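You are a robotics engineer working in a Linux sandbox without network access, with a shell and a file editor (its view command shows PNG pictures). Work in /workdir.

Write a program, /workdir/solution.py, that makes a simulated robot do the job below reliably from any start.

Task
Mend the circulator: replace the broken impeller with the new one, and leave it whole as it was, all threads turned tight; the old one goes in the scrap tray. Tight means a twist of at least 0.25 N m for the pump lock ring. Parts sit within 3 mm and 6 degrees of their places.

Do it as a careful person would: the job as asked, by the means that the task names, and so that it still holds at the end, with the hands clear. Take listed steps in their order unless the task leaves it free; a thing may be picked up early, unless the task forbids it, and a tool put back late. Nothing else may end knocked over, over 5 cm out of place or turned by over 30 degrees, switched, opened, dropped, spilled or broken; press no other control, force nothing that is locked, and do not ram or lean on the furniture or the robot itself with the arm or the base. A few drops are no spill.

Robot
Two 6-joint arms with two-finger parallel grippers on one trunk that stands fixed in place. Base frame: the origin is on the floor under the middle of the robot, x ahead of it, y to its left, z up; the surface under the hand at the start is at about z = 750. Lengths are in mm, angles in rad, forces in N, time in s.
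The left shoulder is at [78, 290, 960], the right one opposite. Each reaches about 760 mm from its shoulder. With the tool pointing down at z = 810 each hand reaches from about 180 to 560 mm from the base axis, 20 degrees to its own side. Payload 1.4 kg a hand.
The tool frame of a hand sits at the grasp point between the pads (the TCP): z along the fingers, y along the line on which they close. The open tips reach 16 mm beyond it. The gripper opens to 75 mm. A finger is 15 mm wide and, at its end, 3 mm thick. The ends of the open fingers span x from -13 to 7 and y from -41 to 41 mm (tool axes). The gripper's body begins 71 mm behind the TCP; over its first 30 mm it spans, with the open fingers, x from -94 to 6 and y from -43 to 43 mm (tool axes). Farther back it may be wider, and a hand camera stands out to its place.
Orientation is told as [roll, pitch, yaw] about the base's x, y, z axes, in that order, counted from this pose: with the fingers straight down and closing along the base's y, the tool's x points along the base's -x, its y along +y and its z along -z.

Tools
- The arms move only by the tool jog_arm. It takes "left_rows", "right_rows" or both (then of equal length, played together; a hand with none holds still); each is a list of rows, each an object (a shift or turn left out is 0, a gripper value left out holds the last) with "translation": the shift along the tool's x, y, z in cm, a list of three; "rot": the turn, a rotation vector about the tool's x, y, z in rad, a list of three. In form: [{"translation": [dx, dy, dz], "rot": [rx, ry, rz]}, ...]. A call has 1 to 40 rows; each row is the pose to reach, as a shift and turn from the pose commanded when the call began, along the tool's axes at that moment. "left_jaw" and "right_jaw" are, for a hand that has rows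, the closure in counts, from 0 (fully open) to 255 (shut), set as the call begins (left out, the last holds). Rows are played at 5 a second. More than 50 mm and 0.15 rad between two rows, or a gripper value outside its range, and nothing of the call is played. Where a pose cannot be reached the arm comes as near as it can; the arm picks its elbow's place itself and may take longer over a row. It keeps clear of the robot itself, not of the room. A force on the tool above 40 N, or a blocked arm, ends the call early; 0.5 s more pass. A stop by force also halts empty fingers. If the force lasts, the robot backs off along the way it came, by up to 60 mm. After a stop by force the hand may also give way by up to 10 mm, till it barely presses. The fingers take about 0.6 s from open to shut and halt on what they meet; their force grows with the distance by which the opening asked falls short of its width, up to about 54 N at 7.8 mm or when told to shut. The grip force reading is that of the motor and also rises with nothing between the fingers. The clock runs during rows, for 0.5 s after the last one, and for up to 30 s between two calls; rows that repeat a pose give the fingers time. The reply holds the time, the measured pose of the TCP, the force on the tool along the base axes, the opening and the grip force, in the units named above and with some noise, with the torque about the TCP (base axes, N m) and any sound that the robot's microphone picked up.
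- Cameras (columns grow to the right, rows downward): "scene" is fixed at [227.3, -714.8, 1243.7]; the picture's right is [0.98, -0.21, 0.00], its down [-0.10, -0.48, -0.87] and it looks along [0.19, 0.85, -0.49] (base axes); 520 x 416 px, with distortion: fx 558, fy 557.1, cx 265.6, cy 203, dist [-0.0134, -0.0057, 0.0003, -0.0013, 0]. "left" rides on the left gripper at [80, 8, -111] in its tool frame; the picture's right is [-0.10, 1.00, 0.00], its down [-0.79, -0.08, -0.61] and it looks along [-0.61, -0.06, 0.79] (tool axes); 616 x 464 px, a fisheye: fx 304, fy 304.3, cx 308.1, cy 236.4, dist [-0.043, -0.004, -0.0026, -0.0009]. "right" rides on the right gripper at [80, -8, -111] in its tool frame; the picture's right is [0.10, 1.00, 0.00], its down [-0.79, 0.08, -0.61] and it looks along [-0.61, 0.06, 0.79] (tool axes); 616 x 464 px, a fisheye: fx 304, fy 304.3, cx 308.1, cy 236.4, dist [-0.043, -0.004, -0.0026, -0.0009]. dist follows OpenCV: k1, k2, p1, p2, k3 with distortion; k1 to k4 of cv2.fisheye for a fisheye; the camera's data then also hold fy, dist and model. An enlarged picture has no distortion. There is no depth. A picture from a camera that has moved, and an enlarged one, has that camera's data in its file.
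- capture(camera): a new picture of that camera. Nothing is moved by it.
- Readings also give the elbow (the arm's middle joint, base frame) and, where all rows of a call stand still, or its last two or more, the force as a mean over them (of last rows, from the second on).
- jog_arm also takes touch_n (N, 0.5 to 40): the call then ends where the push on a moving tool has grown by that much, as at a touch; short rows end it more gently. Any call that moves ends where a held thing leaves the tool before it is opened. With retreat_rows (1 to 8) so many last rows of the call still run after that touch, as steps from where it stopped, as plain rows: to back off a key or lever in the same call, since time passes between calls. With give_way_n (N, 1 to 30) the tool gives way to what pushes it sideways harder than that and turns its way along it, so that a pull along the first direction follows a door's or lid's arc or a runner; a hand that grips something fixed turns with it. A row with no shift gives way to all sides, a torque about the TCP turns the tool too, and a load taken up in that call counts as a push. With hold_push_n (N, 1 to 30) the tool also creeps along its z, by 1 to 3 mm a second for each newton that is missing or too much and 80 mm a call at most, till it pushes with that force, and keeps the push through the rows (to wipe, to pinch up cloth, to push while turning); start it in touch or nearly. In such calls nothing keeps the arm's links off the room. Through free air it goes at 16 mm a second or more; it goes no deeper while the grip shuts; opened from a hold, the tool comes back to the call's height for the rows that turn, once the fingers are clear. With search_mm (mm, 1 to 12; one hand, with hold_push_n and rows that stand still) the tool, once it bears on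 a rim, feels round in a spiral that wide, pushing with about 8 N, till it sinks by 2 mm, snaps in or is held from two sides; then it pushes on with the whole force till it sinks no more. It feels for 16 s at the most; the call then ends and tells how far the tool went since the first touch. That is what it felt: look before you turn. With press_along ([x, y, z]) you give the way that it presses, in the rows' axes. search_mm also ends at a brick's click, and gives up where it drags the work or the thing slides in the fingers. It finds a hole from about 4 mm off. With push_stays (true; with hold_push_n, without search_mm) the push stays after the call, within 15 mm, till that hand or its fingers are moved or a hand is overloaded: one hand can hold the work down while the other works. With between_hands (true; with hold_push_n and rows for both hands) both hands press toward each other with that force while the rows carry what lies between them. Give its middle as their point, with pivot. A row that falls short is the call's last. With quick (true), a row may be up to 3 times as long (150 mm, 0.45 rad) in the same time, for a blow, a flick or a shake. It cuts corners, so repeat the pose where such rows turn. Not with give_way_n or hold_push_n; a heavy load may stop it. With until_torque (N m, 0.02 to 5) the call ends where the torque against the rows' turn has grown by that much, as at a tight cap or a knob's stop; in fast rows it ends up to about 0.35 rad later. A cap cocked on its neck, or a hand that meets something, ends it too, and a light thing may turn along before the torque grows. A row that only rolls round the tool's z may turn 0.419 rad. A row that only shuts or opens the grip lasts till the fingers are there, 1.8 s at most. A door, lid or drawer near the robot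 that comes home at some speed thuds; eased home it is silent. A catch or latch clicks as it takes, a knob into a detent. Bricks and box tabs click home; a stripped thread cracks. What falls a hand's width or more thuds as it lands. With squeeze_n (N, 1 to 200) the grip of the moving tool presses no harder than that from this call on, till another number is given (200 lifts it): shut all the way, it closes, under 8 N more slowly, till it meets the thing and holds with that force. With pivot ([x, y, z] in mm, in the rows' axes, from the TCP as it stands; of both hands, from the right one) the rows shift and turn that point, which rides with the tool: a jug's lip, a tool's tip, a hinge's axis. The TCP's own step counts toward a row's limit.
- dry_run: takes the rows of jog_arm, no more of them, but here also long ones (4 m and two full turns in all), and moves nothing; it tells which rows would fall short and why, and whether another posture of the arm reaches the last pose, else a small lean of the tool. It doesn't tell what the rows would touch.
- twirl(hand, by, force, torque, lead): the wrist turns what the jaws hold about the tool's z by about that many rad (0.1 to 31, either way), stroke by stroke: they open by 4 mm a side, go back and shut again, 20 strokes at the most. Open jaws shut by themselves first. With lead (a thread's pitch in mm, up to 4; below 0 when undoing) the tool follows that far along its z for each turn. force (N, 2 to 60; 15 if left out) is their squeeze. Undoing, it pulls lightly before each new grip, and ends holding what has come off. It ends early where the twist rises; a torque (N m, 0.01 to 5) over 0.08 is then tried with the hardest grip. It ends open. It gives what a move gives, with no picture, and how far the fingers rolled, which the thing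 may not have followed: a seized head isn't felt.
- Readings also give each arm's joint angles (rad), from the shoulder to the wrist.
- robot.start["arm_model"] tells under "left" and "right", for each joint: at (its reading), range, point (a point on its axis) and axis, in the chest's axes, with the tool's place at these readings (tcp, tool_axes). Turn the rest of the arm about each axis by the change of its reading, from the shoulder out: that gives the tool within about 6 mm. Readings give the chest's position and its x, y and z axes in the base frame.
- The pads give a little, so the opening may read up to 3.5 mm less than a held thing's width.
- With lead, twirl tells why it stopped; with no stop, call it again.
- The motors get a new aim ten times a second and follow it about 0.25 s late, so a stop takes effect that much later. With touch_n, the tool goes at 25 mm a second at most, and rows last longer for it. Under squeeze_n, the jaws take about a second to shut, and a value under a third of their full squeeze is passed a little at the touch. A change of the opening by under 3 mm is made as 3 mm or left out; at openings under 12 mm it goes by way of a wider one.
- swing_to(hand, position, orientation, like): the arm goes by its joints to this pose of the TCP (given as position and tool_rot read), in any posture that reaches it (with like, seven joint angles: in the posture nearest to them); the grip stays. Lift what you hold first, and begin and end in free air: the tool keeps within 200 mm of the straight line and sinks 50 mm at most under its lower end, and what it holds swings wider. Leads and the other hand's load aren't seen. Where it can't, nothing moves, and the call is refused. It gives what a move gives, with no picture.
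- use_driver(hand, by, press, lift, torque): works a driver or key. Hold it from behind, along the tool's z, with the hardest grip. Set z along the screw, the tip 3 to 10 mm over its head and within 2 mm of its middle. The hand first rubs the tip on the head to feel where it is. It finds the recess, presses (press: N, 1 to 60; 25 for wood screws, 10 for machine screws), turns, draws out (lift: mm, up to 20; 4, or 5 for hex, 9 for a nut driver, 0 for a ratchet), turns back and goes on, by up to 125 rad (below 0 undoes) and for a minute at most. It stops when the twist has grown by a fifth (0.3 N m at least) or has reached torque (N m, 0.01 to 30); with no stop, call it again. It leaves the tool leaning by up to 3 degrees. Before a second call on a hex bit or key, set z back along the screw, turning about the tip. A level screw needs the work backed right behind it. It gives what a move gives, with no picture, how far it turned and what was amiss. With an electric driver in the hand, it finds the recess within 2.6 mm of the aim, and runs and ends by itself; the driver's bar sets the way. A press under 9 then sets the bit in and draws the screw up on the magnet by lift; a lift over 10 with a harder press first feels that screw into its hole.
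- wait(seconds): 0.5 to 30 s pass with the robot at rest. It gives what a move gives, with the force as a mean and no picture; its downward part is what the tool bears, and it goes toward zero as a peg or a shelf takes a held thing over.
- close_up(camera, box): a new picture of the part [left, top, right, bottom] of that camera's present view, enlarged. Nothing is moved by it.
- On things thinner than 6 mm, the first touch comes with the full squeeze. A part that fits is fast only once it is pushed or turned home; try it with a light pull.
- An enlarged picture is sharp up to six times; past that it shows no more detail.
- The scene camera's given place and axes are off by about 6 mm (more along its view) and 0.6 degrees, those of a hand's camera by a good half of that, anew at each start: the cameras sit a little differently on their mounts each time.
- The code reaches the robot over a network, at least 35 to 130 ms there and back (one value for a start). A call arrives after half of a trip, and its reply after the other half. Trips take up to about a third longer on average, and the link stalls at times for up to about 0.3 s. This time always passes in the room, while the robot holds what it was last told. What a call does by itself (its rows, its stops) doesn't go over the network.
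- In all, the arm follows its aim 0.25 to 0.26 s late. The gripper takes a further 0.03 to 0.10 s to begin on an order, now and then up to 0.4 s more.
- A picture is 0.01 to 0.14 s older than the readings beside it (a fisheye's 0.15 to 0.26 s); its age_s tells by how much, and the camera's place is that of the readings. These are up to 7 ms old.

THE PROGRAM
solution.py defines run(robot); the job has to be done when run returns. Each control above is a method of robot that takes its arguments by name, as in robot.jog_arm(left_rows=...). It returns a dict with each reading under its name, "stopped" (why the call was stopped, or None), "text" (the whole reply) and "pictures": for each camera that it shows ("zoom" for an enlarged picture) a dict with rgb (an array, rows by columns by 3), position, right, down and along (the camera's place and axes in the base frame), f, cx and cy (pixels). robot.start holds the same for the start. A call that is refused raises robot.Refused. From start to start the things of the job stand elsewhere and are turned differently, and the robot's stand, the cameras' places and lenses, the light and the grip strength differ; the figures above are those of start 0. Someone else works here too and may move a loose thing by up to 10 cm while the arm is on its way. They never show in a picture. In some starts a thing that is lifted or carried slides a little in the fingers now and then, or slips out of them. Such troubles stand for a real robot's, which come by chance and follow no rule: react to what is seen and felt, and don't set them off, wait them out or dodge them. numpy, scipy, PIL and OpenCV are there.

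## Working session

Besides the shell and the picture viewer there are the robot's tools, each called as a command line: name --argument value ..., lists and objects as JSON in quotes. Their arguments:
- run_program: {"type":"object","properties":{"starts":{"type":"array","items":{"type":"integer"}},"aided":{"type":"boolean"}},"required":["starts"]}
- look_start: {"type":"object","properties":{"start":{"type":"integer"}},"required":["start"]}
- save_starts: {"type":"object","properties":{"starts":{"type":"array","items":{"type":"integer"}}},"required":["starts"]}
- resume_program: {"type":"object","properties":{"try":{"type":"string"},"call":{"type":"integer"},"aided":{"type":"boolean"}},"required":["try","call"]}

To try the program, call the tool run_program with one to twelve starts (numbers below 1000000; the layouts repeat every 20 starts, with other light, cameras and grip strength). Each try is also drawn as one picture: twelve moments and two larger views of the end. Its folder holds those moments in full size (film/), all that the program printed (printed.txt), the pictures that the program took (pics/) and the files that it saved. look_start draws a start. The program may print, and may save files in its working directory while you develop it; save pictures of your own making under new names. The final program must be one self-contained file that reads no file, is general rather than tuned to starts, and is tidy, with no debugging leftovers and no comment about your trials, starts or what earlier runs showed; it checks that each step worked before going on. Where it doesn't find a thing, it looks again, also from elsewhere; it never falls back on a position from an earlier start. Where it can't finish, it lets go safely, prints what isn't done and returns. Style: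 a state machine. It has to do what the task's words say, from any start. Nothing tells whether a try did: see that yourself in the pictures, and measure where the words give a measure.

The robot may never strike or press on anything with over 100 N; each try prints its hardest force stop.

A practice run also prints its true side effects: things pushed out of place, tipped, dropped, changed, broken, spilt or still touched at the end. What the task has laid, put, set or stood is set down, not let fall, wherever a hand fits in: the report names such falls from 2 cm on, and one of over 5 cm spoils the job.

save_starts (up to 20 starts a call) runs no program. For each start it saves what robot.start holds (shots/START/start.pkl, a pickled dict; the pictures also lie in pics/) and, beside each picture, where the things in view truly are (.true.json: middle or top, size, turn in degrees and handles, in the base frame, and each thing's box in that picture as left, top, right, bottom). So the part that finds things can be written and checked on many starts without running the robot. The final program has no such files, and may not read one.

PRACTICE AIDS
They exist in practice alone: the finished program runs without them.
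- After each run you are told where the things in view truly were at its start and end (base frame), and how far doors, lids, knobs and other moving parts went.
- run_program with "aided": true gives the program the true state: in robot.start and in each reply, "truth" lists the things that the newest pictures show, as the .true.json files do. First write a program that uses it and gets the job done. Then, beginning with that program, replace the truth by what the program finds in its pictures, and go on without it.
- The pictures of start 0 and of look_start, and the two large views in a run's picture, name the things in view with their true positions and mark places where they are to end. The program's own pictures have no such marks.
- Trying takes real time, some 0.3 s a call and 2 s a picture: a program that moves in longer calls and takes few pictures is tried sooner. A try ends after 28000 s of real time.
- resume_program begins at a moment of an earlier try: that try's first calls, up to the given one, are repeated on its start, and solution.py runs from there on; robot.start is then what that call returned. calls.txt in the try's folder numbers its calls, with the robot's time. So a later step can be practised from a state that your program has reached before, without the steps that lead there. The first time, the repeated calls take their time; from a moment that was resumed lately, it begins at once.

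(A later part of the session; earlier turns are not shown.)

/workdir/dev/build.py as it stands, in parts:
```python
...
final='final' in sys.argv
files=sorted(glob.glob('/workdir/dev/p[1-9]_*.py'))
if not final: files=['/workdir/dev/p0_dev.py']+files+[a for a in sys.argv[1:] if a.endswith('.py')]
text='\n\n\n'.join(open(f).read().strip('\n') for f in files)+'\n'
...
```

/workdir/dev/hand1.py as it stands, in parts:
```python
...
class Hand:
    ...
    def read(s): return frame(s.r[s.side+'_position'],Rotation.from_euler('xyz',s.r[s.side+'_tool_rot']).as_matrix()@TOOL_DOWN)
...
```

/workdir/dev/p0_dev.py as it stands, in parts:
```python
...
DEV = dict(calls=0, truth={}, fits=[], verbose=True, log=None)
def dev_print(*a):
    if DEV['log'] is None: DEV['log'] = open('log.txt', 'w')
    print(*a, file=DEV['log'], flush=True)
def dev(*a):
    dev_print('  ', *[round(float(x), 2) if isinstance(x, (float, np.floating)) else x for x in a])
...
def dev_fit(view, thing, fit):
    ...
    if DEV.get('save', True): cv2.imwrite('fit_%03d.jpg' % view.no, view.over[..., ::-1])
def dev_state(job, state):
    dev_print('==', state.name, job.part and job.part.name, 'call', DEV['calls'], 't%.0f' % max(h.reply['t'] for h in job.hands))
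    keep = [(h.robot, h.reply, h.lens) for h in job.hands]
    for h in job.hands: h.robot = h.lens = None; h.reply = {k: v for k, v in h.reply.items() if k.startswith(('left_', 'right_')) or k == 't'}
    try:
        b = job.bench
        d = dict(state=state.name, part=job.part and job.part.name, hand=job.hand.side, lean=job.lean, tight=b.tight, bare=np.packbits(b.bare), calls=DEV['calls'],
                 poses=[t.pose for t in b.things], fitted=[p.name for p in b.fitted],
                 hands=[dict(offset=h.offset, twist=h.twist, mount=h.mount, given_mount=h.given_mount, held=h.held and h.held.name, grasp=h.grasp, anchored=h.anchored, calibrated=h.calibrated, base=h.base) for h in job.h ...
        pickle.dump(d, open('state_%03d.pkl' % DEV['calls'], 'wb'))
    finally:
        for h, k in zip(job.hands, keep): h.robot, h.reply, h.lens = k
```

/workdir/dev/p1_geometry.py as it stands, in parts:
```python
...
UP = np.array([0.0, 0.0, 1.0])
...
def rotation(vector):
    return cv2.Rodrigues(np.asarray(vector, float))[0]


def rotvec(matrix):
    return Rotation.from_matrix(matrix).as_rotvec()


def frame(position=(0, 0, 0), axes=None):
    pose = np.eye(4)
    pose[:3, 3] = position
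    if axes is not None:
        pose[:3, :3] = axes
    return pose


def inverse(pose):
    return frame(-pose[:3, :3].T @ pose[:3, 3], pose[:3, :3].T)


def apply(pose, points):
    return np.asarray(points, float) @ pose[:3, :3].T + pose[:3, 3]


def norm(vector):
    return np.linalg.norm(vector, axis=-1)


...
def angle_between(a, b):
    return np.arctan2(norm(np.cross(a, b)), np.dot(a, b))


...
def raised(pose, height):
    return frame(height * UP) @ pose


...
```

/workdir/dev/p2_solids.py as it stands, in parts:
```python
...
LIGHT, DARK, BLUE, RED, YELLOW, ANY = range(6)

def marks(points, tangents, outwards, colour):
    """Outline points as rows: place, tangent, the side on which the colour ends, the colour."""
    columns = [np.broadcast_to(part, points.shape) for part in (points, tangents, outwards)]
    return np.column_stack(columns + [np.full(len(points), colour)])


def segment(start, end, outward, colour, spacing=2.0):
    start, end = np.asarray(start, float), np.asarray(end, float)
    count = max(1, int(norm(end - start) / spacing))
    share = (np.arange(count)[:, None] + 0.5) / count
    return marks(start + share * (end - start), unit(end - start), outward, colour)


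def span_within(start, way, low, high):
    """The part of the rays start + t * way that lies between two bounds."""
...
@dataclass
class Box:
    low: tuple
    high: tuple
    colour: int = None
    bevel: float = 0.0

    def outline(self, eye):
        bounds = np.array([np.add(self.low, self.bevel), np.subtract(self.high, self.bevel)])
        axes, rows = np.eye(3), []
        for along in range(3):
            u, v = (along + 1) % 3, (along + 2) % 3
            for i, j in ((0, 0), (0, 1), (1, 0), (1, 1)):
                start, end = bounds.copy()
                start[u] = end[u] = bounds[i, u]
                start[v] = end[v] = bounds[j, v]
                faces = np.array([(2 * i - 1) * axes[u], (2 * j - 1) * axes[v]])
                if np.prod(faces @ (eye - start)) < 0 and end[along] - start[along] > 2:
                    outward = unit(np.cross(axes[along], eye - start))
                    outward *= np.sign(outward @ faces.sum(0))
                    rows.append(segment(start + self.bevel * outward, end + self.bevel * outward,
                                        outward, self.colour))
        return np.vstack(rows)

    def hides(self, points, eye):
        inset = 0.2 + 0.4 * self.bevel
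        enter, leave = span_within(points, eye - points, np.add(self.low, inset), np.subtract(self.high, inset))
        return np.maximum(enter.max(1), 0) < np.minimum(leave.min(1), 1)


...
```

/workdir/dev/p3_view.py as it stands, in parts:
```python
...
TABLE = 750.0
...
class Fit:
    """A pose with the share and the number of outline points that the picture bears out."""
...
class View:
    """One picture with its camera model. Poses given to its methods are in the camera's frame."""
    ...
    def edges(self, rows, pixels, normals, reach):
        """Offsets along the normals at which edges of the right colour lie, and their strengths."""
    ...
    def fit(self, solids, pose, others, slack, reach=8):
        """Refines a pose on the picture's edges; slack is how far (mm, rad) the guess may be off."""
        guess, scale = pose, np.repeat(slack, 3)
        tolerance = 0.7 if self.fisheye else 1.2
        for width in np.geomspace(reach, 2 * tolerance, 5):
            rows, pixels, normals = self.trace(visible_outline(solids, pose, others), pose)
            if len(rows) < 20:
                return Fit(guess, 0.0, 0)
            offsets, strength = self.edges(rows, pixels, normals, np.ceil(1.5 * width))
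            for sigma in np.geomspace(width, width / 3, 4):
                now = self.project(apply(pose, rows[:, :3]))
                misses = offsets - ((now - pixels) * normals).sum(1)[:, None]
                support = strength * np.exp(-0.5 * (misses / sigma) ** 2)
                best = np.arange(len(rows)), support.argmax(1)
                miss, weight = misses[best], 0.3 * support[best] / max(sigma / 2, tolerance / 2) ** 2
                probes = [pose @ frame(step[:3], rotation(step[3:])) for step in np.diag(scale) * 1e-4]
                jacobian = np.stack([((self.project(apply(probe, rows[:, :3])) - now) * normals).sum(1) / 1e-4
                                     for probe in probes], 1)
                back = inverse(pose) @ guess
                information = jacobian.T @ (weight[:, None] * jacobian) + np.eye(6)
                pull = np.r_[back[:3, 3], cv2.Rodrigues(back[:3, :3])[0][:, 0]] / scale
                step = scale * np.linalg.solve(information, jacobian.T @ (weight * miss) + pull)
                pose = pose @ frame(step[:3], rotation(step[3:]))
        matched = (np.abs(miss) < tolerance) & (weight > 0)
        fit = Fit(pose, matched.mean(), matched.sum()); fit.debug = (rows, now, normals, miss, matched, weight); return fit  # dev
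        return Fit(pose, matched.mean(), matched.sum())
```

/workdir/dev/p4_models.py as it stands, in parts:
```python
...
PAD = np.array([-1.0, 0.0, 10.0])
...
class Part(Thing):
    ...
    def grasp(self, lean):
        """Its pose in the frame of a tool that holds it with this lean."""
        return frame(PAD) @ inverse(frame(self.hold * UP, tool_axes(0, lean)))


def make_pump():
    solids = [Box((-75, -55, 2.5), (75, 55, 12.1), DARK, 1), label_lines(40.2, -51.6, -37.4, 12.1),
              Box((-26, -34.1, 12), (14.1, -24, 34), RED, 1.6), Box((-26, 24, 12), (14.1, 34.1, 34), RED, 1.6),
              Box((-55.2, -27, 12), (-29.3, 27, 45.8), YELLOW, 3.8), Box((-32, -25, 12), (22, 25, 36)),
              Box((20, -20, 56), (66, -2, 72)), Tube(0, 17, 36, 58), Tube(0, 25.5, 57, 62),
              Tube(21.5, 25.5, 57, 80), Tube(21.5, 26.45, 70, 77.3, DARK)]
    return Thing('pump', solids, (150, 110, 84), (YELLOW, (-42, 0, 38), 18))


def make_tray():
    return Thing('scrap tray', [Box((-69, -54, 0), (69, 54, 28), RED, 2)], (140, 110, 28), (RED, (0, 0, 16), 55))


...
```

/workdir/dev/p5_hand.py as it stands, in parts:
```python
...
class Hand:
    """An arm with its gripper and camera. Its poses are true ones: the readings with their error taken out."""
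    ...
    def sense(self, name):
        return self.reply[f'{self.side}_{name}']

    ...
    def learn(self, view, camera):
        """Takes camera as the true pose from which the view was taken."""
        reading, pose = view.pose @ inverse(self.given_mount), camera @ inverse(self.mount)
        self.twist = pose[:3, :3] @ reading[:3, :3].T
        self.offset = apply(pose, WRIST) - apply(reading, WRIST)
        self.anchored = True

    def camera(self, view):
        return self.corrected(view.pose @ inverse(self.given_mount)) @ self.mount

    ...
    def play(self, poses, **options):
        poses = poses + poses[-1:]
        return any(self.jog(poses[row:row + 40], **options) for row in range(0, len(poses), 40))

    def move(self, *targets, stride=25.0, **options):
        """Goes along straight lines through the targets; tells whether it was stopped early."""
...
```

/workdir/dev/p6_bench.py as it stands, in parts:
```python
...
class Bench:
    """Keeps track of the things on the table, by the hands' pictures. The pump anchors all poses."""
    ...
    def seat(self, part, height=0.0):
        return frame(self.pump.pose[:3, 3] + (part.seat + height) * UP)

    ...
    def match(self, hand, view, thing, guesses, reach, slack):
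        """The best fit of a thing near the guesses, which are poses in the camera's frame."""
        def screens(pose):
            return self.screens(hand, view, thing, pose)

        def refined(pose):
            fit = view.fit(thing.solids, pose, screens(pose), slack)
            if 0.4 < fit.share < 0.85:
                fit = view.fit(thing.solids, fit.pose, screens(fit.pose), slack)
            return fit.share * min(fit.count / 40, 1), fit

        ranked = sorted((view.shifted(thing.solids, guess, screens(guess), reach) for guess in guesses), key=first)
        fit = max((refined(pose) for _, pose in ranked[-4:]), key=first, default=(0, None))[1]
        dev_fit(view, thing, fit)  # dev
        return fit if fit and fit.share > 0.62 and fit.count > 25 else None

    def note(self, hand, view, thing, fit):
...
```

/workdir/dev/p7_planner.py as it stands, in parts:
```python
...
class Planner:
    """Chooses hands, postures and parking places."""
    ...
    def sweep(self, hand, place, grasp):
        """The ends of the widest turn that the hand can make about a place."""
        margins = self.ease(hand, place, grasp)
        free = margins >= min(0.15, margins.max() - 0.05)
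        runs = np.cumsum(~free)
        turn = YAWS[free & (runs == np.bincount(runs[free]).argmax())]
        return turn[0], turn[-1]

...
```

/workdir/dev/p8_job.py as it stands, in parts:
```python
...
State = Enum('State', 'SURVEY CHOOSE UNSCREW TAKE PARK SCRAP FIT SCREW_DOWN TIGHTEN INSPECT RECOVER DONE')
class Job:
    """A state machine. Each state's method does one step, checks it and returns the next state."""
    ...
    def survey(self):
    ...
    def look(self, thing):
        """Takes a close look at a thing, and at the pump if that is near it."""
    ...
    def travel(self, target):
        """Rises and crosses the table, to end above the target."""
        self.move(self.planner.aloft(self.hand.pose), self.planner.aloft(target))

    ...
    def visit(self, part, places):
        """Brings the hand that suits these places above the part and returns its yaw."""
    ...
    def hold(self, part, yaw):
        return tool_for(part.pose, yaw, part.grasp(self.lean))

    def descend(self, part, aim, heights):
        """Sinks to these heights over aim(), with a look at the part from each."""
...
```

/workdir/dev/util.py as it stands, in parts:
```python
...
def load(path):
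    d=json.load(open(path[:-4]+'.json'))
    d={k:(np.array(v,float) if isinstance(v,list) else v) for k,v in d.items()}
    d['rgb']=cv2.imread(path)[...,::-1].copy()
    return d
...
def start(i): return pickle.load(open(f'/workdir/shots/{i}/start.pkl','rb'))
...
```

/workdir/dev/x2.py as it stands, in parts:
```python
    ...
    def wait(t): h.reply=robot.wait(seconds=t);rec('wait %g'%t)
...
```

```bash
cd /workdir; sed -n 1,60p runs/016_start15/log.txt | grep -v "  fit" | cut -c1-230 | sed 's/stops so far.*//' | sed "s/, ('new.*//" | head -60
```

```text
== SURVEY None call 0 t0
      #1 t3 l 11  at [249.8 330.3 980.5] miss [-0.2  0.3  0.5] [ 0.3 -0.   0. ] F [0.7, 0.0, 0.0] T [-0.01, -0.02, 0.03] gap 74.9 lee 0.28
      #2 t4 r 5  at [ 300.1 -140.2  999.4] miss [ 0.1 -0.2 -0.6] [ 0.2  0.6 -0.2] F [0.5, 0.4, -0.5] T [-0.01, 0.01, 0.02] gap 74.9 lee 0.41
   calibrate right 0.96 [ 2.07  1.26 -0.12]
   pump placed [337.76 -14.94 750.  ] [ -0.     0.   -94.87]
      #4 t16 r 10  at [ 251.9 -330.2  981.4] miss [ 1.9 -0.2  1.4] [-0.2 -0.9 -0. ] F [0.6, 0.9, 0.2] T [-0.05, 0.0, 0.01] gap 74.9 lee 0.30
      #5 t19 l 10  at [ 298.7  140.3 1000.1] miss [-1.3  0.3  0.1] [-0.4  0.1 -0. ] F [-0.3, -0.4, -0.3] T [0.01, 0.03, 0.02] gap 74.9 lee 0.42
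   calibrate left 0.96 [-1.76  2.    2.35]
== CHOOSE None call 6 t19
== UNSCREW lock ring call 6 t19
   plan left 0.2 0.0
      #7 t28 l 10  at [337.6 -14.3 908.5] miss [2.8 0.6 0.5] [-0.  -0.5 -0.3] F [-0.6, 0.2, -0.5] T [0.05, 0.01, -0.03] gap 74.9 lee 0.50
   look lock ring from pump [-0.1   0.09 70.41] tilt [-0.18 -0.16] in tool [18.79 -2.78 85.8 ] error [10.97 -0.22 -4.37] [ 4.73  0.82 -1.54]
      truth [('motor', [333.0, -15.0, 792.0], -93.0, 0)
      #9 t31 l 12  at [336.2 -12.9 905.8] miss [-0.6 -0.8 -2.2] [0.3 0.4 0.6] F [-1.3, 1.5, -0.5] T [-0.01, -0.02, 0.01] gap 74.9 lee 0.51
      #10 t33 l 3  at [336.7 -13.  883.5] miss [-0.1 -1.   4. ] [-0.2 -0.2 -0.1] F [0.5, -0.7, 0.1] T [0.03, -0.02, 0.0] gap 74.9 lee 0.55
      #11 t34 l 2  at [336.4 -11.6 875. ] miss [-0.4  0.5 -0.5] [-0.1 -0.1 -0. ] F [0.1, 0.1, -0.4] T [0.0, -0.03, 0.0] gap 74.9 lee 0.56
   look lock ring from pump [-0.01  0.11 70.52] tilt [0.12 0.28] in tool [ 5.16 -1.43 54.15] error [11.96  1.38 -4.74] [ 4.97  0.83 -1.38]
      truth [('motor', [333.0, -15.0, 792.0], -93.0, 0)
      #13 t35 l 2  at [336.6 -12.5 862.2] miss [-0.4 -0.7  0.6] [ 0.3 -0.  -0.3] F [1.4, -2.0, -0.6] T [0.03, 0.02, -0.01] gap 74.9 lee 0.57
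      #14 t36 l 2  at [336.8 -11.5 856.3] miss [-0.2  0.3 -1.3] [-0.1  0.2 -0.1] F [-0.1, -0.5, -0.4] T [0.04, -0.01, 0.01] gap 74.9 lee 0.58
   look lock ring from pump [ 0.02  0.11 70.51] tilt [0.06 0.42] in tool [ 4.09  0.98 35.67] error [11.5   1.03 -4.76] [ 4.97  0.86 -1.46]
      truth [('motor', [333.0, -15.0, 792.0], -93.0, 0)
      #16 t37 l 2  at [337.5 -13.  852.1] miss [ 0.5 -1.2  1.5] [-0.2 -0.   0.1] F [0.2, 1.2, 0.1] T [-0.02, 0.03, 0.01] gap 74.9 lee 0.59
      #17 t38 l 2  at [336.5 -10.9 844.3] miss [-0.5  0.9 -1.3] [0.  0.1 0.2] F [0.3, 0.1, 0.7] T [0.01, 0.0, -0.01] gap 74.9 lee 0.60
      #18 t39 l 2  at [337.7 -12.3 843.1] miss [ 0.7 -0.5  1. ] [-0.2 -0.1 -0.3] F [0.0, 0.0, 0.0] T [-0.05, -0.01, -0.03] gap 74.9 lee 0.60
      #19 t41 l 3 {'squeeze_n': 200, 'left_jaw': 255} at [336.3 -12.5 842.7] miss [-1.4 -0.2 -0.4] [-0.1  0.3  0.1] F [1.2, -0.1, 1.7] T [-0.05, 0.33, -0.04] gap 58.5 lee 0.60
      #20 t45 l 18  at [335.4 -13.7 841.8] miss [-1.5  3.9 -1.8] [ 0.7  0.1 -0.2] F [-4.7, 3.1, -0.4] T [-0.42, -0.64, 0.0] gap 58.2 lee 0.18
      #21 t47 l 3 {'squeeze_n': 200, 'left_jaw': 0} at [335.3 -14.  841.9] miss [-0.1 -0.3  0.2] [-0.1 -0.1  0.1] F [-0.9, 0.4, -0.1] T [0.02, -0.02, -0.01] gap 74.9 lee 0.18
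      #22 t51 l 18  at [342.8 -15.2 840.6] miss [ 2.7 -1.6 -1.4] [-0.3 -0.2  0.4] F [0.2, 0.3, 0.4] T [0.02, -0.02, -0.03] gap 74.9 lee 0.60
   look lock ring from pump [ 0.06  0.15 71.41] tilt [-0.13  0.31] in tool [ 5.77 -6.2  18.1 ] error [13.13  2.07 -4.96] [ 4.86  0.92 -1.28]
      truth [('motor', [333.0, -15.0, 792.0], -93.0, 0)
      #24 t52 l 2  at [336.7 -11.9 840.7] miss [-0.3 -0.1 -1.8] [ 0.2  0.4 -0.1] F [-0.2, 0.5, 0.3] T [0.01, -0.02, 0.01] gap 74.9 lee 0.60
      #25 t54 l 3 {'squeeze_n': 200, 'left_jaw': 255} at [336.8 -12.2 840.5] miss [ 0.1 -0.3 -0.1] [-0.1 -0.  -0. ] F [0.3, -0.8, 0.0] T [0.07, -0.05, 0.03] gap 58.5 lee 0.60
      #26 t58 l 18  at [335.2 -14.  839.9] miss [-1.1  3.5 -1.6] [ 0.5  0.1 -0.1] F [-2.9, 2.8, -2.9] T [-0.56, -0.57, 0.03] gap 58.5 lee 0.18
      #27 t59 l 3 {'squeeze_n': 200, 'left_jaw': 0} at [336.  -15.1 842. ] miss [ 0.8 -1.1  2.2] [-0.1 -0.1 -0. ] F [-0.5, 0.9, 0.1] T [0.0, 0.0, -0.02] gap 74.9 lee 0.18
      #28 t63 l 18  at [339.9 -15.4 844.8] miss [ 1.2 -1.9  2.7] [-0.5 -0.6  0.4] F [-0.4, 0.5, -1.0] T [0.0, -0.03, 0.02] gap 74.9 lee 0.60
   look lock ring from pump [ 0.03  0.23 72.46] tilt [-0.13  0.23] in tool [ 5.66 -2.19 21.53] error [12.84  2.13 -5.03] [ 4.99  0.82 -1.27]
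      truth [('motor', [333.0, -15.0, 792.0], -93.0, 0)
      #30 t65 l 2  at [337.1 -11.6 842.2] miss [ 0.1  0.2 -1.4] [-0.1  0.1 -0.2] F [-0.2, -0.9, 0.8] T [0.0, -0.02, 0.01] gap 74.9 lee 0.60
      #31 t66 l 3 {'squeeze_n': 200, 'left_jaw': 255} at [336.2 -11.8 842.1] miss [-0.9 -0.2 -0.1] [ 0.1  0.1 -0.1] F [0.2, 0.5, 0.6] T [-0.04, 0.1, -0.04] gap 58.5 lee 0.60
      #32 t71 l 18  at [335.3 -14.4 841.9] miss [-1.2  3.8 -1.1] [ 0.4  0.5 -0.4] F [-2.5, 2.5, -0.8] T [-0.53, -0.6, 0.04] gap 58.5 lee 0.19
      #33 t72 l 3 {'squeeze_n': 200, 'left_jaw': 0} at [336.3 -17.8 842.7] miss [ 1.1 -3.3  0.8] [-0.3 -0.5  0.4] F [0.7, -0.4, 0.5] T [0.03, 0.0, -0.01] gap 74.9 lee 0.18
      #34 t76 l 18  at [337.4 -12.9 843.7] miss [ 0.8 -0.9  1. ] [-0.1 -0.1  0.1] F [0.8, -1.5, 0.2] T [0.0, 0.04, 0.01] gap 74.9 lee 0.60
```

```bash
cd /workdir/runs; grep "  fit" 016_start5/log.txt | head -14; python3 - <<'EOF'
import cv2,numpy as np
ims=[]
for f in ['016_start5/fit_005.jpg','016_start5/fit_008.jpg','016_start0/fit_007.jpg','016_start0/fit_032.jpg']:
    im=cv2.imread(f)
    if im is None: print('no',f);continue
    ims.append(cv2.resize(im[40:500,80:540],None,fx=2,fy=2,interpolation=cv2.INTER_CUBIC))
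while len(ims)<4: ims.append(ims[0]*0)
cv2.imwrite('/tmp/n.png',np.vstack([np.hstack(ims[:2]),np.hstack(ims[2:])]))
EOF
```

```text
   fit 1 (001) pump 0.9 345
   fit 2 (001) scrap tray 0.73 192
   fit 3 (001) new impeller 0.7 92
   fit 4 (004) pump 0.87 379
   fit 5 (005) pump 0.34 160
   fit 6 (005) pump 0.7 305
   fit 7 (005) lock ring 0.99 137
   fit 8 (008) pump 0.81 330
   fit 9 (008) lock ring 0.99 133
   fit 10 (010) pump 0.87 418
   fit 11 (010) lock ring 0.94 151
   fit 12 (012) pump 0.86 394
   fit 13 (012) lock ring 0.92 147
   fit 14 (014) pump 0.84 386
```

View /tmp/n.png

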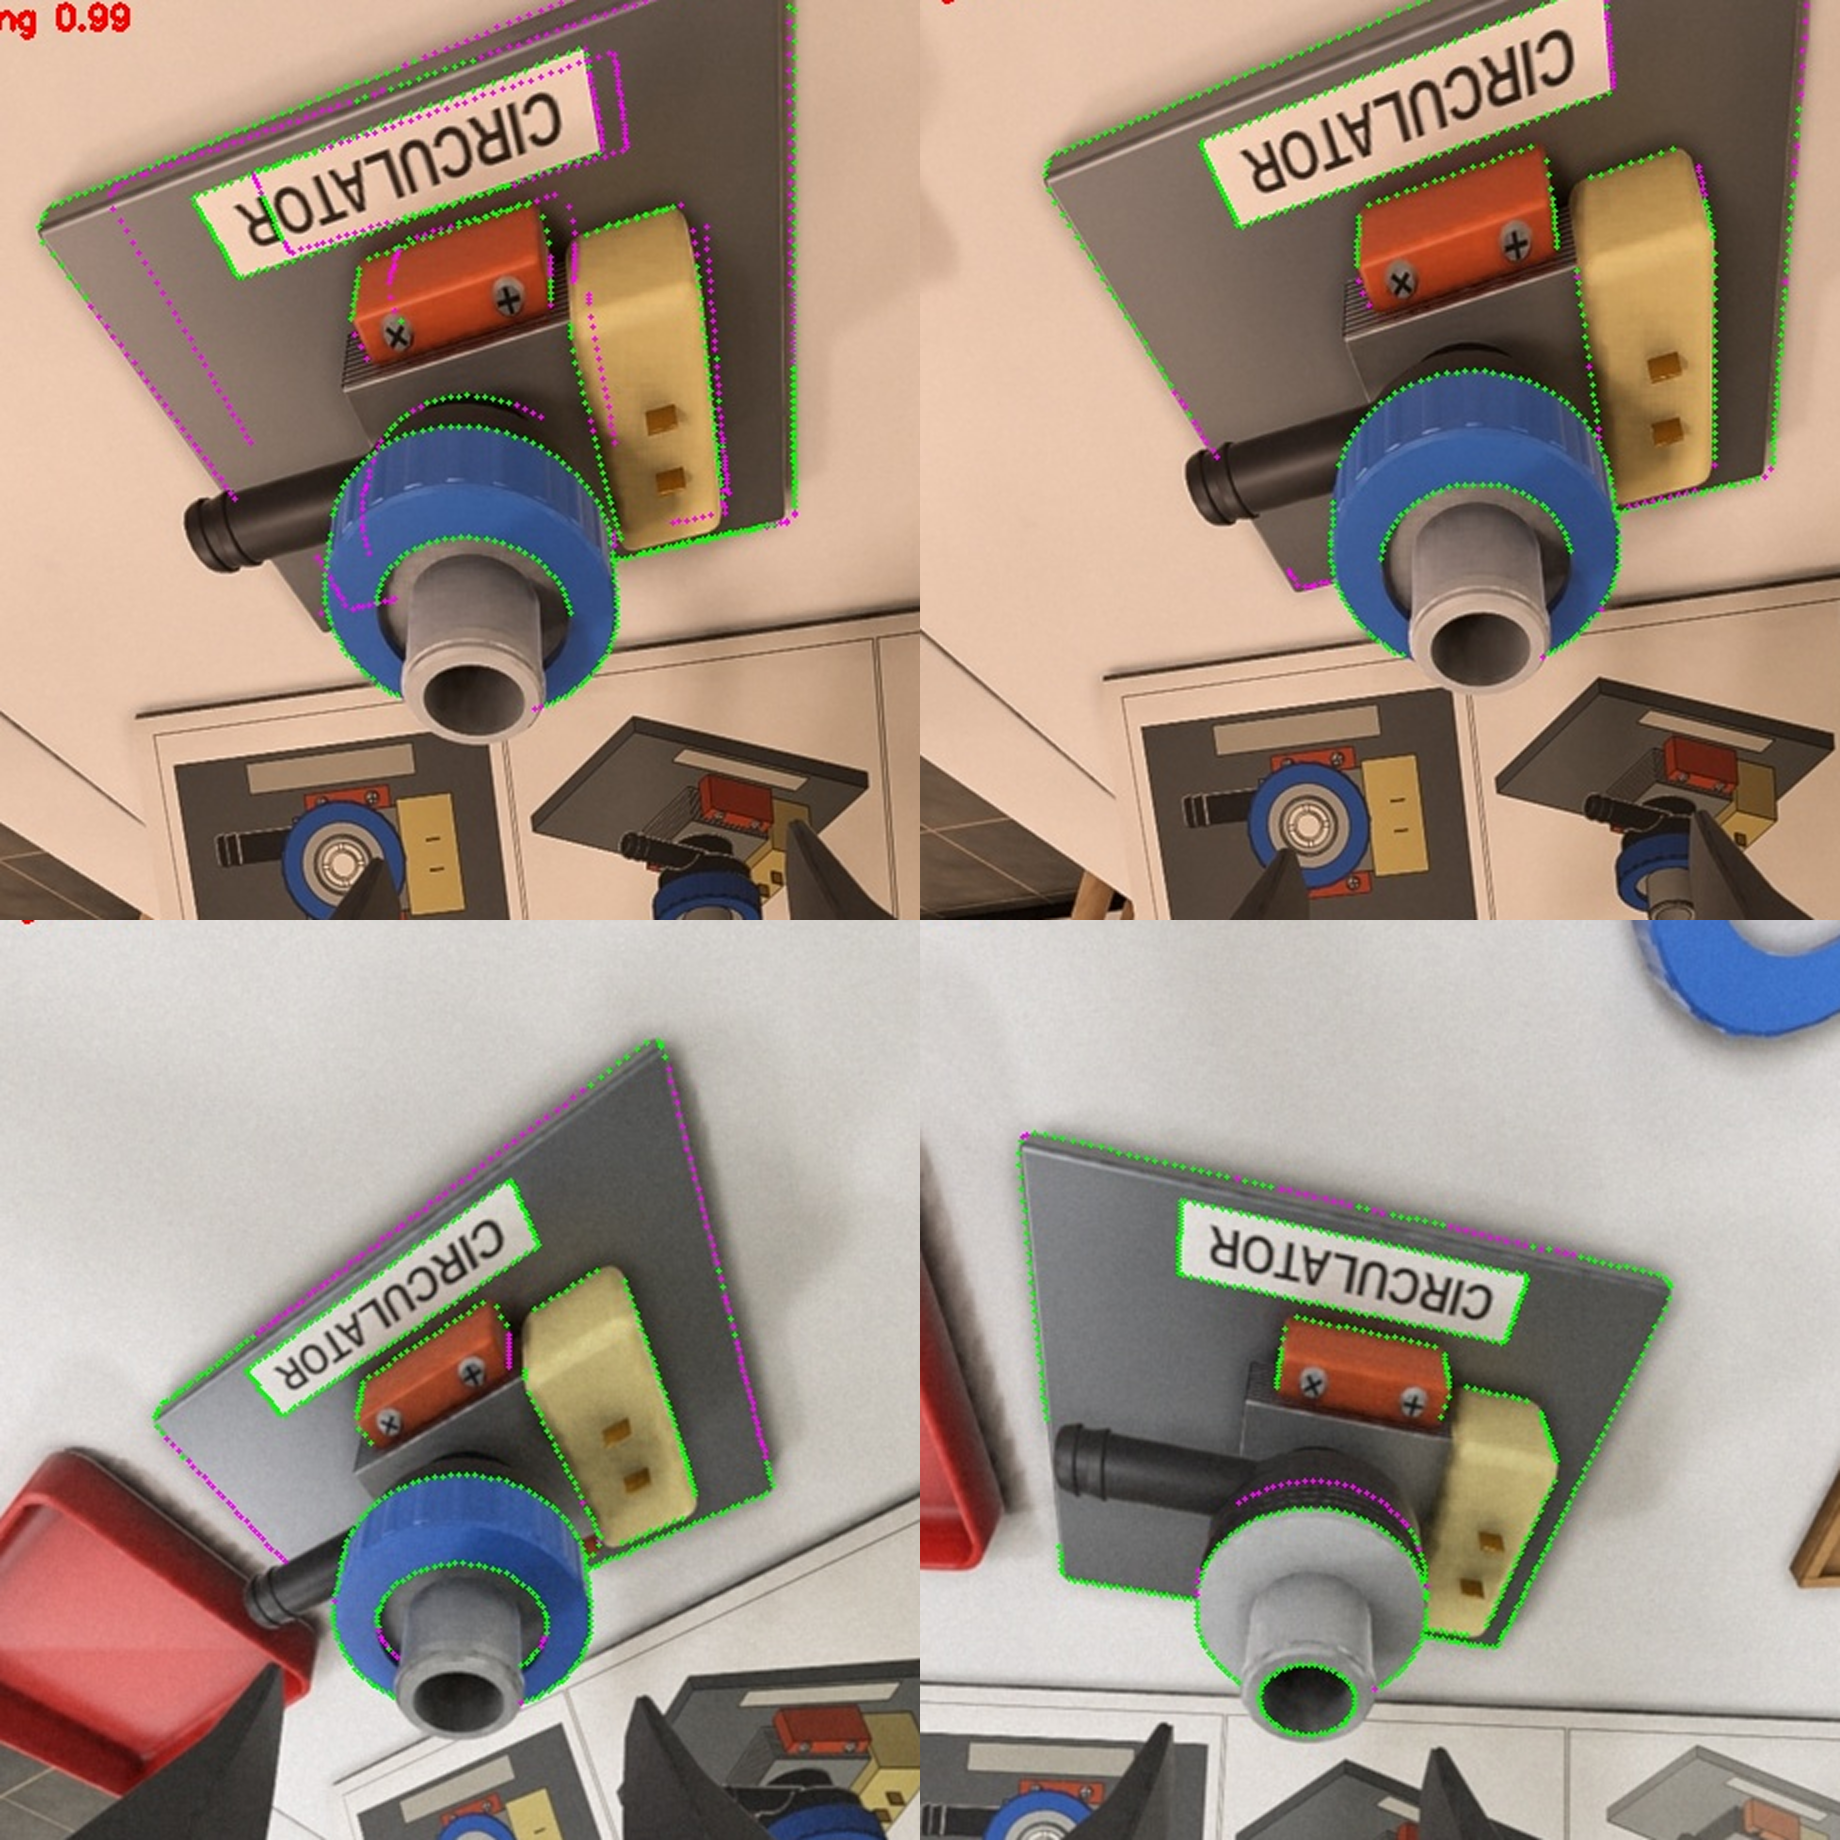

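```bash
cd /workdir; python3 - <<'EOF'
def sub(p,*pairs):
    p='/workdir/dev/'+p;s=open(p).read()
    for a,b in pairs:
        assert a in s,(p,a)
        s=s.replace(a,b)
    open(p,'w').write(s)
sub('p1_geometry.py',('''def inverse(pose):''','''def rigid(pose):
    """The pose without the rounding errors that its axes have gathered."""
    return frame(pose[:3, 3], rotation(rotvec(pose[:3, :3])))


def inverse(pose):'''))
sub('p2_solids.py',
('''def marks(points, tangents, outwards, colour):
    """Outline points as rows: place, tangent, the side on which the colour ends, the colour."""
    columns = [np.broadcast_to(part, points.shape) for part in (points, tangents, outwards)]
    return np.column_stack(columns + [np.full(len(points), colour)])
''','''def marks(points, tangents, outwards, colour, play=0.2):
    """Outline points as rows: place, tangent, the side on which the colour ends, colour, how far off it may be."""
    columns = [np.broadcast_to(part, points.shape) for part in (points, tangents, outwards)]
    return np.column_stack(columns + [np.full((len(points), 2), (colour, play))])
'''),
('colour, spacing=2.0):','colour, spacing=2.0, play=0.2):'),
('outward, colour)\n\n\ndef span','outward, colour, play)\n\n\ndef span'),
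('''    bevel: float = 0.0

    def outline''','''    bevel: float = 0.0
    play: tuple = (0.3, 0.3)

    def outline'''),
('''class Box:
''','''class Box:
    """play is how far off its lower and its upper edges may be."""
'''),
('''                                        outward, self.colour))''','''                                        outward, self.colour, play=self.play[int(start[2] > bounds[0, 2])]))'''),
)
sub('p3_view.py',
('''        tolerance = 0.7 if self.fisheye else 1.2
        for width in np.geomspace(reach, 2 * tolerance, 5):''','''        sharpness = 0.7 if self.fisheye else 1.0
        for width in np.geomspace(reach, 2 * sharpness, 5):'''),
('''            offsets, strength = self.edges(rows, pixels, normals, np.ceil(1.5 * width))
            for sigma in np.geomspace(width, width / 3, 4):
''','''            tolerance = np.hypot(sharpness, rows[:, 10] * self.focal[0] / norm(apply(pose, rows[:, :3])))
            offsets, strength = self.edges(rows, pixels, normals, np.ceil(1.5 * max(width, tolerance.max())))
            for sigma in np.geomspace(width, width / 3, 4):
                sigma = np.maximum(sigma, 0.7 * tolerance)
'''),
('(misses / sigma) ** 2','(misses / sigma[:, None]) ** 2'),
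('max(sigma / 2, tolerance / 2) ** 2','np.maximum(sigma / 2, tolerance / 2) ** 2'),
('fit = Fit(pose, matched','fit = Fit(rigid(pose), matched'),
('        return Fit(pose, matched','        return Fit(rigid(pose), matched'),
)
sub('p4_models.py',
('(75, 55, 12.1), DARK, 1)','(75, 55, 12.1), DARK, 1, (1.2, 0.3))'),
('(69, 54, 28), RED, 2)','(69, 54, 28), RED, 3, (2.5, 1.2))'),
)
sub('p5_hand.py',
('view.pose @ inverse(self.given_mount), camera @ inverse(self.mount)','view.pose @ inverse(self.given_mount), rigid(camera @ inverse(self.mount))'),
)
sub('p6_bench.py',
('''        def screens(pose):''','''        dev_view(self, hand, view, thing, guesses)  # dev
        def screens(pose):'''),
('''            return fit.share * min(fit.count / 40, 1), fit
''','''            return fit.share * min(fit.count / 40, 1) * self.plausible(hand, view, thing, fit), fit
'''),
('''        fit = max((refined(pose) for _, pose in ranked[-4:]), key=first, default=(0, None))[1]
        dev_fit(view, thing, fit)  # dev
        return fit if fit and fit.share > 0.62 and fit.count > 25 else None
''','''        merit, fit = max((refined(pose) for _, pose in ranked[-5:]), key=first, default=(0, None))
        dev_fit(view, thing, fit)  # dev
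        return fit if merit > 0.6 else None

    def plausible(self, hand, view, thing, fit):
        """Whether the thing can be where the fit has it, unlike its likenesses on the leaflet."""
        pose = hand.camera(view) @ fit.pose
        if thing is hand.held or thing in self.fitted:
            return True
        doubt = 1 if hand.anchored else 2
        return (abs(pose[2, 3] - TABLE - 4) < 20 * doubt and angle_between(pose[:3, 2], UP) < 0.13 * doubt
                and (thing is self.pump or pose[0, 3] < self.pump.pose[0, 3] + 170))
'''),
)
EOF
python3 - <<'EOF'
p='/workdir/dev/p0_dev.py';s=open(p).read()
i=s.index('def dev_state')
s=s[:i]+'''def dev_snap(b, hands):
    return dict(tight=b.tight, calls=DEV['calls'], poses=[t.pose for t in b.things], fitted=[p.name for p in b.fitted],
        hands=[dict({k: v for k, v in vars(h).items() if k not in ('robot', 'lens', 'reply', 'held')}, held=h.held and h.held.name,
                    reply={k: v for k, v in h.reply.items() if k.startswith(h.side) or k == 't'}) for h in hands])
def dev_load(d, b, hands):
    named = {t.name: t for t in b.things}; b.tight = d['tight']; b.fitted = [named[n] for n in d['fitted']]
    for t, p in zip(b.things, d['poses']): t.pose = p
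    for h, e in zip(hands, d['hands']): vars(h).update(e); h.held = named.get(e['held'])
    return named
def dev_view(b, hand, view, thing, guesses):
    if DEV.get('save', True):
        with open('looks.pkl', 'ab') as f: pickle.dump(dict(dev_snap(b, [hand]), thing=thing.name, spot=len(guesses) > 3, truth=dict(DEV['truth'])), f)
def dev_state(job, state):
    dev_print('==', state.name, job.part and job.part.name, 'call', DEV['calls'], 't%.0f' % max(h.reply['t'] for h in job.hands))
    d = dict(dev_snap(job.bench, job.hands), state=state.name, part=job.part and job.part.name, hand=job.hand.side, lean=job.lean, bare=np.packbits(job.bench.bare))
    with open('states.pkl', 'ab') as f: pickle.dump(d, f)
'''
open(p,'w').write(s)
EOF
cat >> dev/util.py <<'EOF'
def records(path):
    out=[]
    with open(path,'rb') as f:
        while True:
            try: out.append(pickle.load(f))
            except EOFError: return out
def replay(run,rec):
    b=Bench();h=Hand.__new__(Hand);named=dev_load(rec,b,[h])
    f=glob.glob('%s/pics/%03d_*.png'%(run,rec['calls']))[0]
    return b,h,View(load(f)),named[rec['thing']]
EOF
cat > dev/resume.py <<'EOF'
# usage: resume.py run_dir call [STATE] [extra.py]
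import sys,pickle,base64,subprocess,zlib
run,call=sys.argv[1],int(sys.argv[2])
recs=[]
with open(run+'/states.pkl','rb') as f:
    while True:
        try: recs.append(pickle.load(f))
        except EOFError: break
d=[r for r in recs if r['calls']==call][-1]
rest=sys.argv[3:]
if rest and not rest[0].endswith('.py'): d['state']=rest.pop(0)
open('/tmp/x_resume.py','w').write('''BLOB=%r
def resumed(robot):
    import base64,zlib
    d=pickle.loads(zlib.decompress(base64.b64decode(BLOB)))
    job=Job.__new__(Job);job.robot,job.bench=robot,Bench();job.hands=[Hand.__new__(Hand),Hand.__new__(Hand)]
    job.planner=Planner(job.bench,job.hands);named=dev_load(d,job.bench,job.hands)
    for h in job.hands: h.robot=robot;h.reply=robot.capture(camera=h.side);h.lens=View(h.reply['pictures'][h.side])
    r=robot.wait(seconds=.5)
    for h in job.hands: h.reply=r
    DEV['calls']=d['calls']+3
    job.hand=job.hands[d['hand']=='right'];job.part=named.get(d['part']);job.lean=d['lean']
    job.bench.bare=np.unpackbits(d['bare'])[:job.bench.bare.size].reshape(job.bench.bare.shape)>0
    return job,State[d['state']]
def run(robot):
    job,state=resumed(robot);job.run(state)
'''%base64.b64encode(zlib.compress(pickle.dumps(d))))
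subprocess.run(['python3','/workdir/dev/build.py','/tmp/x_resume.py']+rest);print(d['state'],d['part'])
EOF
cat > dev/x6.py <<'EOF'
def run(robot):
    job=Job(robot);job.survey();b=job.bench;ring=b.ring
    job.visit(ring,[b.seat(ring)])
    h=job.hand;lean=job.lean
    low,high=job.planner.sweep(h,b.seat(ring),ring.grasp(lean))
    job.travel(job.hold(ring,low));job.descend(ring,lambda: job.hold(ring,low),(34,))
    for yaw in list(np.linspace(low,high,5))+[(low+high)/2,low]:
        job.move(raised(job.hold(ring,yaw),20));job.look(ring)
        dev('SAMPLE',h.side,lean,yaw,h.offset,np.degrees(rotvec(h.twist)),'pad',apply(h.pose,PAD)-apply(h.reading,PAD),'z',h.pose[:3,2],'q',h.sense('joint angles'))
    job.move(raised(h.pose,40))
EOF
python3 dev/build.py dev/x6.py; python3 /tmp/t4.py 0 1 2 3 >/dev/null 2>&1; cat log.txt
```

```text
1319 lines
   calibrate left 0.96 [ 0.19 -5.89 -0.25]
   fit 1 (001) pump 0.71 315
   pump placed [448.6  -14.24 750.  ] [ -0.    -0.   -93.33]
   fit 2 (001) scrap tray 0.85 201
   fit 3 (001) new impeller 0.62 81
   calibrate right 0.9 [ 1.36 -0.27  0.35]
   fit 4 (004) pump 0.93 355
   calibrate left 0.94 [-2.14  1.13 -0.04]
   fit 5 (005) pump 0.8 343
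   pump placed [475.57 105.81 750.  ] [ -0.     0.   -84.75]
   fit 6 (005) scrap tray 0.87 222
   fit 7 (005) new impeller 0.68 90
   calibrate right 0.96 [ 8.61  1.39 -5.24]
   fit 8 (008) pump 0.87 323
   calibrate left 0.85 [ 1.45 -0.98 -2.74]
   fit 9 (009) pump 0.79 343
   pump placed [464.76 -14.67 750.  ] [ -0.    -0.   -98.65]
   fit 10 (009) scrap tray 0.93 238
   fit 11 (009) new impeller 0.63 82
   calibrate right 0.89 [ 1.52  0.93 -3.32]
   fit 12 (012) pump 0.96 353
   calibrate left 0.94 [-2.15 -0.24  1.31]
   fit 13 (013) pump 0.84 384
   pump placed [419.17 -21.84 750.  ] [  0.     0.   -84.08]
   fit 14 (013) scrap tray 0.87 207
   fit 15 (013) new impeller 0.67 89
   calibrate right 0.97 [0.32 2.52 4.05]
   fit 16 (016) pump 0.9 384
```

run_program --starts '[5,15,0,2,9,1,13,7]' --aided true

```text
start 5: the program ran to its end; ended at 45 s after 29 calls; force stops 0; side effects: none; picture: runs/017_start5/film.png
truly, at the start (base frame, mm): circulator motor middle [486.0, 34.0, 792.0], turned -87.0 degrees; new impeller middle [428.0, 236.0, 772.0], turned -77.0 degrees; pump cover middle [486.0, 34.0, 841.0], turned -87.0 degrees; pump lock ring middle [486.0, 34.0, 828.0], turned -87.0 degrees; scrap top [384.0, -154.0, 754.0], turned -89.0 degrees; impeller board middle [428.0, 236.0, 755.0], turned -77.0 degrees; scrap tray middle [384.0, -154.0, 764.0], turned -89.0 degrees; circulator leaflet middle [679.0, 73.0, 883.0], turned -93.0 degrees
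truly, at the end (base frame, mm): circulator motor middle [486.0, 34.0, 792.0], turned -87.0 degrees; new impeller middle [428.0, 236.0, 772.0], turned -77.0 degrees; pump cover middle [486.0, 34.0, 841.0], turned -87.0 degrees; pump lock ring middle [486.0, 34.0, 828.0], turned -87.0 degrees; scrap top [384.0, -154.0, 754.0], turned -89.0 degrees; circulator leaflet middle [679.0, 73.0, 883.0], turned -93.0 degrees; impeller board middle [428.0, 236.0, 755.0], turned -77.0 degrees; scrap tray middle [384.0, -154.0, 764.0], turned -89.0 degrees; carrot top middle [868.0, -103.0, 762.0], turned -60.0 degrees; lemon peel middle [890.0, -65.0, 763.0], turned -180.0 degrees; scrap saucer middle [890.0, -90.0, 760.0], turned 90.0 degrees

start 15: the program ran to its end; ended at 48 s after 27 calls; force stops 0; side effects: none; picture: runs/017_start15/film.png
truly, at the start (base frame, mm): circulator motor middle [333.0, -15.0, 792.0], turned -93.0 degrees; new impeller middle [453.0, 146.0, 772.0], turned -35.0 degrees; pump cover middle [333.0, -15.0, 841.0], turned -93.0 degrees; pump lock ring middle [333.0, -15.0, 828.0], turned -93.0 degrees; scrap top [369.0, -198.0, 754.0], turned -92.0 degrees; scrap tray middle [369.0, -198.0, 764.0], turned -92.0 degrees; impeller board middle [430.0, 166.0, 755.0], turned -84.0 degrees; circulator leaflet middle [675.0, 13.0, 883.0], turned -95.0 degrees
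truly, at the end (base frame, mm): circulator motor middle [333.0, -15.0, 792.0], turned -93.0 degrees; new impeller middle [453.0, 146.0, 772.0], turned -35.0 degrees; pump cover middle [333.0, -15.0, 841.0], turned -93.0 degrees; pump lock ring middle [333.0, -15.0, 828.0], turned -93.0 degrees; scrap top [369.0, -198.0, 754.0], turned -92.0 degrees; scrap tray middle [369.0, -198.0, 764.0], turned -92.0 degrees; impeller board middle [430.0, 166.0, 755.0], turned -84.0 degrees; circulator leaflet middle [675.0, 13.0, 883.0], turned -95.0 degrees

start 0: the program ran to its end; ended at 51 s after 28 calls; force stops 0; side effects: none; picture: runs/017_start0/film.png
truly, at the start (base frame, mm): circulator motor middle [446.0, -18.0, 792.0], turned -93.0 degrees; new impeller middle [429.0, 208.0, 772.0], turned 146.0 degrees; pump cover middle [446.0, -18.0, 841.0], turned -93.0 degrees; pump lock ring middle [446.0, -18.0, 828.0], turned -93.0 degrees; scrap top [438.0, -187.0, 754.0], turned -84.0 degrees; impeller board middle [414.0, 181.0, 755.0], turned -79.0 degrees; scrap tray middle [438.0, -187.0, 764.0], turned -84.0 degrees; circulator leaflet middle [638.0, 35.0, 883.0], turned -85.0 degrees
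truly, at the end (base frame, mm): circulator motor middle [446.0, -18.0, 792.0], turned -93.0 degrees; new impeller middle [429.0, 208.0, 772.0], turned 146.0 degrees; pump cover middle [446.0, -18.0, 841.0], turned -93.0 degrees; pump lock ring middle [446.0, -18.0, 828.0], turned -93.0 degrees; scrap top [438.0, -187.0, 754.0], turned -84.0 degrees; circulator leaflet middle [638.0, 35.0, 883.0], turned -85.0 degrees; scrap tray middle [438.0, -187.0, 764.0], turned -84.0 degrees; impeller board middle [414.0, 181.0, 755.0], turned -79.0 degrees

start 2: the program ran to its end; ended at 52 s after 28 calls; force stops 0; side effects: none; picture: runs/017_start2/film.png
truly, at the start (base frame, mm): circulator motor middle [453.0, -13.0, 792.0], turned -97.0 degrees; new impeller middle [384.0, 154.0, 772.0], turned -23.0 degrees; pump cover middle [453.0, -13.0, 841.0], turned -97.0 degrees; pump lock ring middle [453.0, -13.0, 828.0], turned -97.0 degrees; scrap top [398.0, -193.0, 754.0], turned -80.0 degrees; impeller board middle [369.0, 170.0, 755.0], turned -108.0 degrees; scrap tray middle [398.0, -193.0, 764.0], turned -80.0 degrees; circulator leaflet middle [630.0, 10.0, 883.0], turned -90.0 degrees
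truly, at the end (base frame, mm): circulator motor middle [453.0, -13.0, 792.0], turned -97.0 degrees; new impeller middle [384.0, 154.0, 772.0], turned -23.0 degrees; pump cover middle [453.0, -13.0, 841.0], turned -97.0 degrees; pump lock ring middle [453.0, -13.0, 828.0], turned -97.0 degrees; scrap top [398.0, -193.0, 754.0], turned -80.0 degrees; circulator leaflet middle [630.0, 10.0, 883.0], turned -90.0 degrees; scrap tray middle [398.0, -193.0, 764.0], turned -80.0 degrees; impeller board middle [369.0, 170.0, 755.0], turned -108.0 degrees; scrap saucer middle [840.0, -140.0, 760.0], turned 90.0 degrees

start 9: the program ran to its end; ended at 66 s after 32 calls; force stops 0; side effects: none; picture: runs/017_start9/film.png
truly, at the start (base frame, mm): circulator motor middle [477.0, -56.0, 792.0], turned -75.0 degrees; new impeller middle [421.0, 129.0, 772.0], turned -90.0 degrees; pump cover middle [477.0, -56.0, 841.0], turned -75.0 degrees; pump lock ring middle [477.0, -56.0, 828.0], turned -75.0 degrees; scrap top [373.0, -228.0, 754.0], turned -90.0 degrees; scrap tray middle [373.0, -228.0, 764.0], turned -90.0 degrees; impeller board middle [421.0, 129.0, 755.0], turned -90.0 degrees; circulator leaflet middle [685.0, -31.0, 883.0], turned -92.0 degrees
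truly, at the end (base frame, mm): circulator motor middle [477.0, -56.0, 792.0], turned -75.0 degrees; new impeller middle [421.0, 129.0, 772.0], turned -90.0 degrees; pump cover middle [477.0, -56.0, 841.0], turned -75.0 degrees; pump lock ring middle [477.0, -56.0, 828.0], turned -75.0 degrees; broken impeller middle [477.0, -56.0, 828.0], turned -75.0 degrees; scrap top [373.0, -228.0, 754.0], turned -90.0 degrees; circulator leaflet middle [685.0, -31.0, 883.0], turned -92.0 degrees; impeller board middle [421.0, 129.0, 755.0], turned -90.0 degrees; scrap tray middle [373.0, -228.0, 764.0], turned -90.0 degrees; carrot top middle [868.0, -203.0, 762.0], turned -60.0 degrees

start 1: the program ran to its end; ended at 48 s after 27 calls; force stops 0; side effects: none; picture: runs/017_start1/film.png
truly, at the start (base frame, mm): circulator motor middle [476.0, 117.0, 792.0], turned -82.0 degrees; new impeller middle [459.0, 281.0, 772.0], turned 75.0 degrees; pump cover middle [476.0, 117.0, 841.0], turned -82.0 degrees; pump lock ring middle [476.0, 117.0, 828.0], turned -82.0 degrees; scrap top [416.0, -70.0, 754.0], turned -90.0 degrees; scrap tray middle [416.0, -70.0, 764.0], turned -90.0 degrees; impeller board middle [472.0, 269.0, 755.0], turned -86.0 degrees; circulator leaflet middle [719.0, 166.0, 883.0], turned -94.0 degrees
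truly, at the end (base frame, mm): circulator motor middle [476.0, 117.0, 792.0], turned -82.0 degrees; new impeller middle [459.0, 281.0, 772.0], turned 75.0 degrees; pump cover middle [476.0, 117.0, 841.0], turned -82.0 degrees; pump lock ring middle [476.0, 117.0, 828.0], turned -82.0 degrees; scrap top [416.0, -70.0, 754.0], turned -90.0 degrees; impeller board middle [472.0, 269.0, 755.0], turned -86.0 degrees; scrap tray middle [416.0, -70.0, 764.0], turned -90.0 degrees; circulator leaflet middle [719.0, 166.0, 883.0], turned -94.0 degrees

start 13: the program ran to its end; ended at 47 s after 27 calls; force stops 0; side effects: none; picture: runs/017_start13/film.png
truly, at the start (base frame, mm): circulator motor middle [437.0, 40.0, 792.0], turned -94.0 degrees; new impeller middle [437.0, 243.0, 772.0], turned -162.0 degrees; pump cover middle [437.0, 40.0, 841.0], turned -94.0 degrees; pump lock ring middle [437.0, 40.0, 828.0], turned -94.0 degrees; scrap top [441.0, -134.0, 754.0], turned -85.0 degrees; impeller board middle [425.0, 226.0, 755.0], turned -83.0 degrees; scrap tray middle [441.0, -134.0, 764.0], turned -85.0 degrees; circulator leaflet middle [680.0, 71.0, 883.0], turned -84.0 degrees
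truly, at the end (base frame, mm): circulator motor middle [437.0, 40.0, 792.0], turned -94.0 degrees; new impeller middle [437.0, 243.0, 772.0], turned -162.0 degrees; pump cover middle [437.0, 40.0, 841.0], turned -94.0 degrees; pump lock ring middle [437.0, 40.0, 828.0], turned -94.0 degrees; scrap top [441.0, -134.0, 754.0], turned -85.0 degrees; scrap tray middle [441.0, -134.0, 764.0], turned -85.0 degrees; impeller board middle [425.0, 226.0, 755.0], turned -83.0 degrees; circulator leaflet middle [680.0, 71.0, 883.0], turned -84.0 degrees

start 7: the program ran to its end; ended at 48 s after 27 calls; force stops 0; side effects: none; picture: runs/017_start7/film.png
truly, at the start (base frame, mm): circulator motor middle [387.0, 99.0, 792.0], turned -97.0 degrees; new impeller middle [425.0, 302.0, 772.0], turned -76.0 degrees; pump cover middle [387.0, 99.0, 841.0], turned -97.0 degrees; pump lock ring middle [387.0, 99.0, 828.0], turned -97.0 degrees; scrap top [401.0, -86.0, 754.0], turned -83.0 degrees; scrap tray middle [401.0, -86.0, 764.0], turned -83.0 degrees; impeller board middle [425.0, 302.0, 755.0], turned -76.0 degrees; circulator leaflet middle [645.0, 142.0, 883.0], turned -104.0 degrees
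truly, at the end (base frame, mm): circulator motor middle [387.0, 99.0, 792.0], turned -97.0 degrees; new impeller middle [425.0, 302.0, 772.0], turned -76.0 degrees; pump cover middle [387.0, 99.0, 841.0], turned -97.0 degrees; pump lock ring middle [387.0, 99.0, 828.0], turned -97.0 degrees; scrap top [401.0, -86.0, 754.0], turned -83.0 degrees; scrap tray middle [401.0, -86.0, 764.0], turned -83.0 degrees; impeller board middle [425.0, 302.0, 755.0], turned -76.0 degrees; circulator leaflet middle [645.0, 142.0, 883.0], turned -104.0 degrees
```

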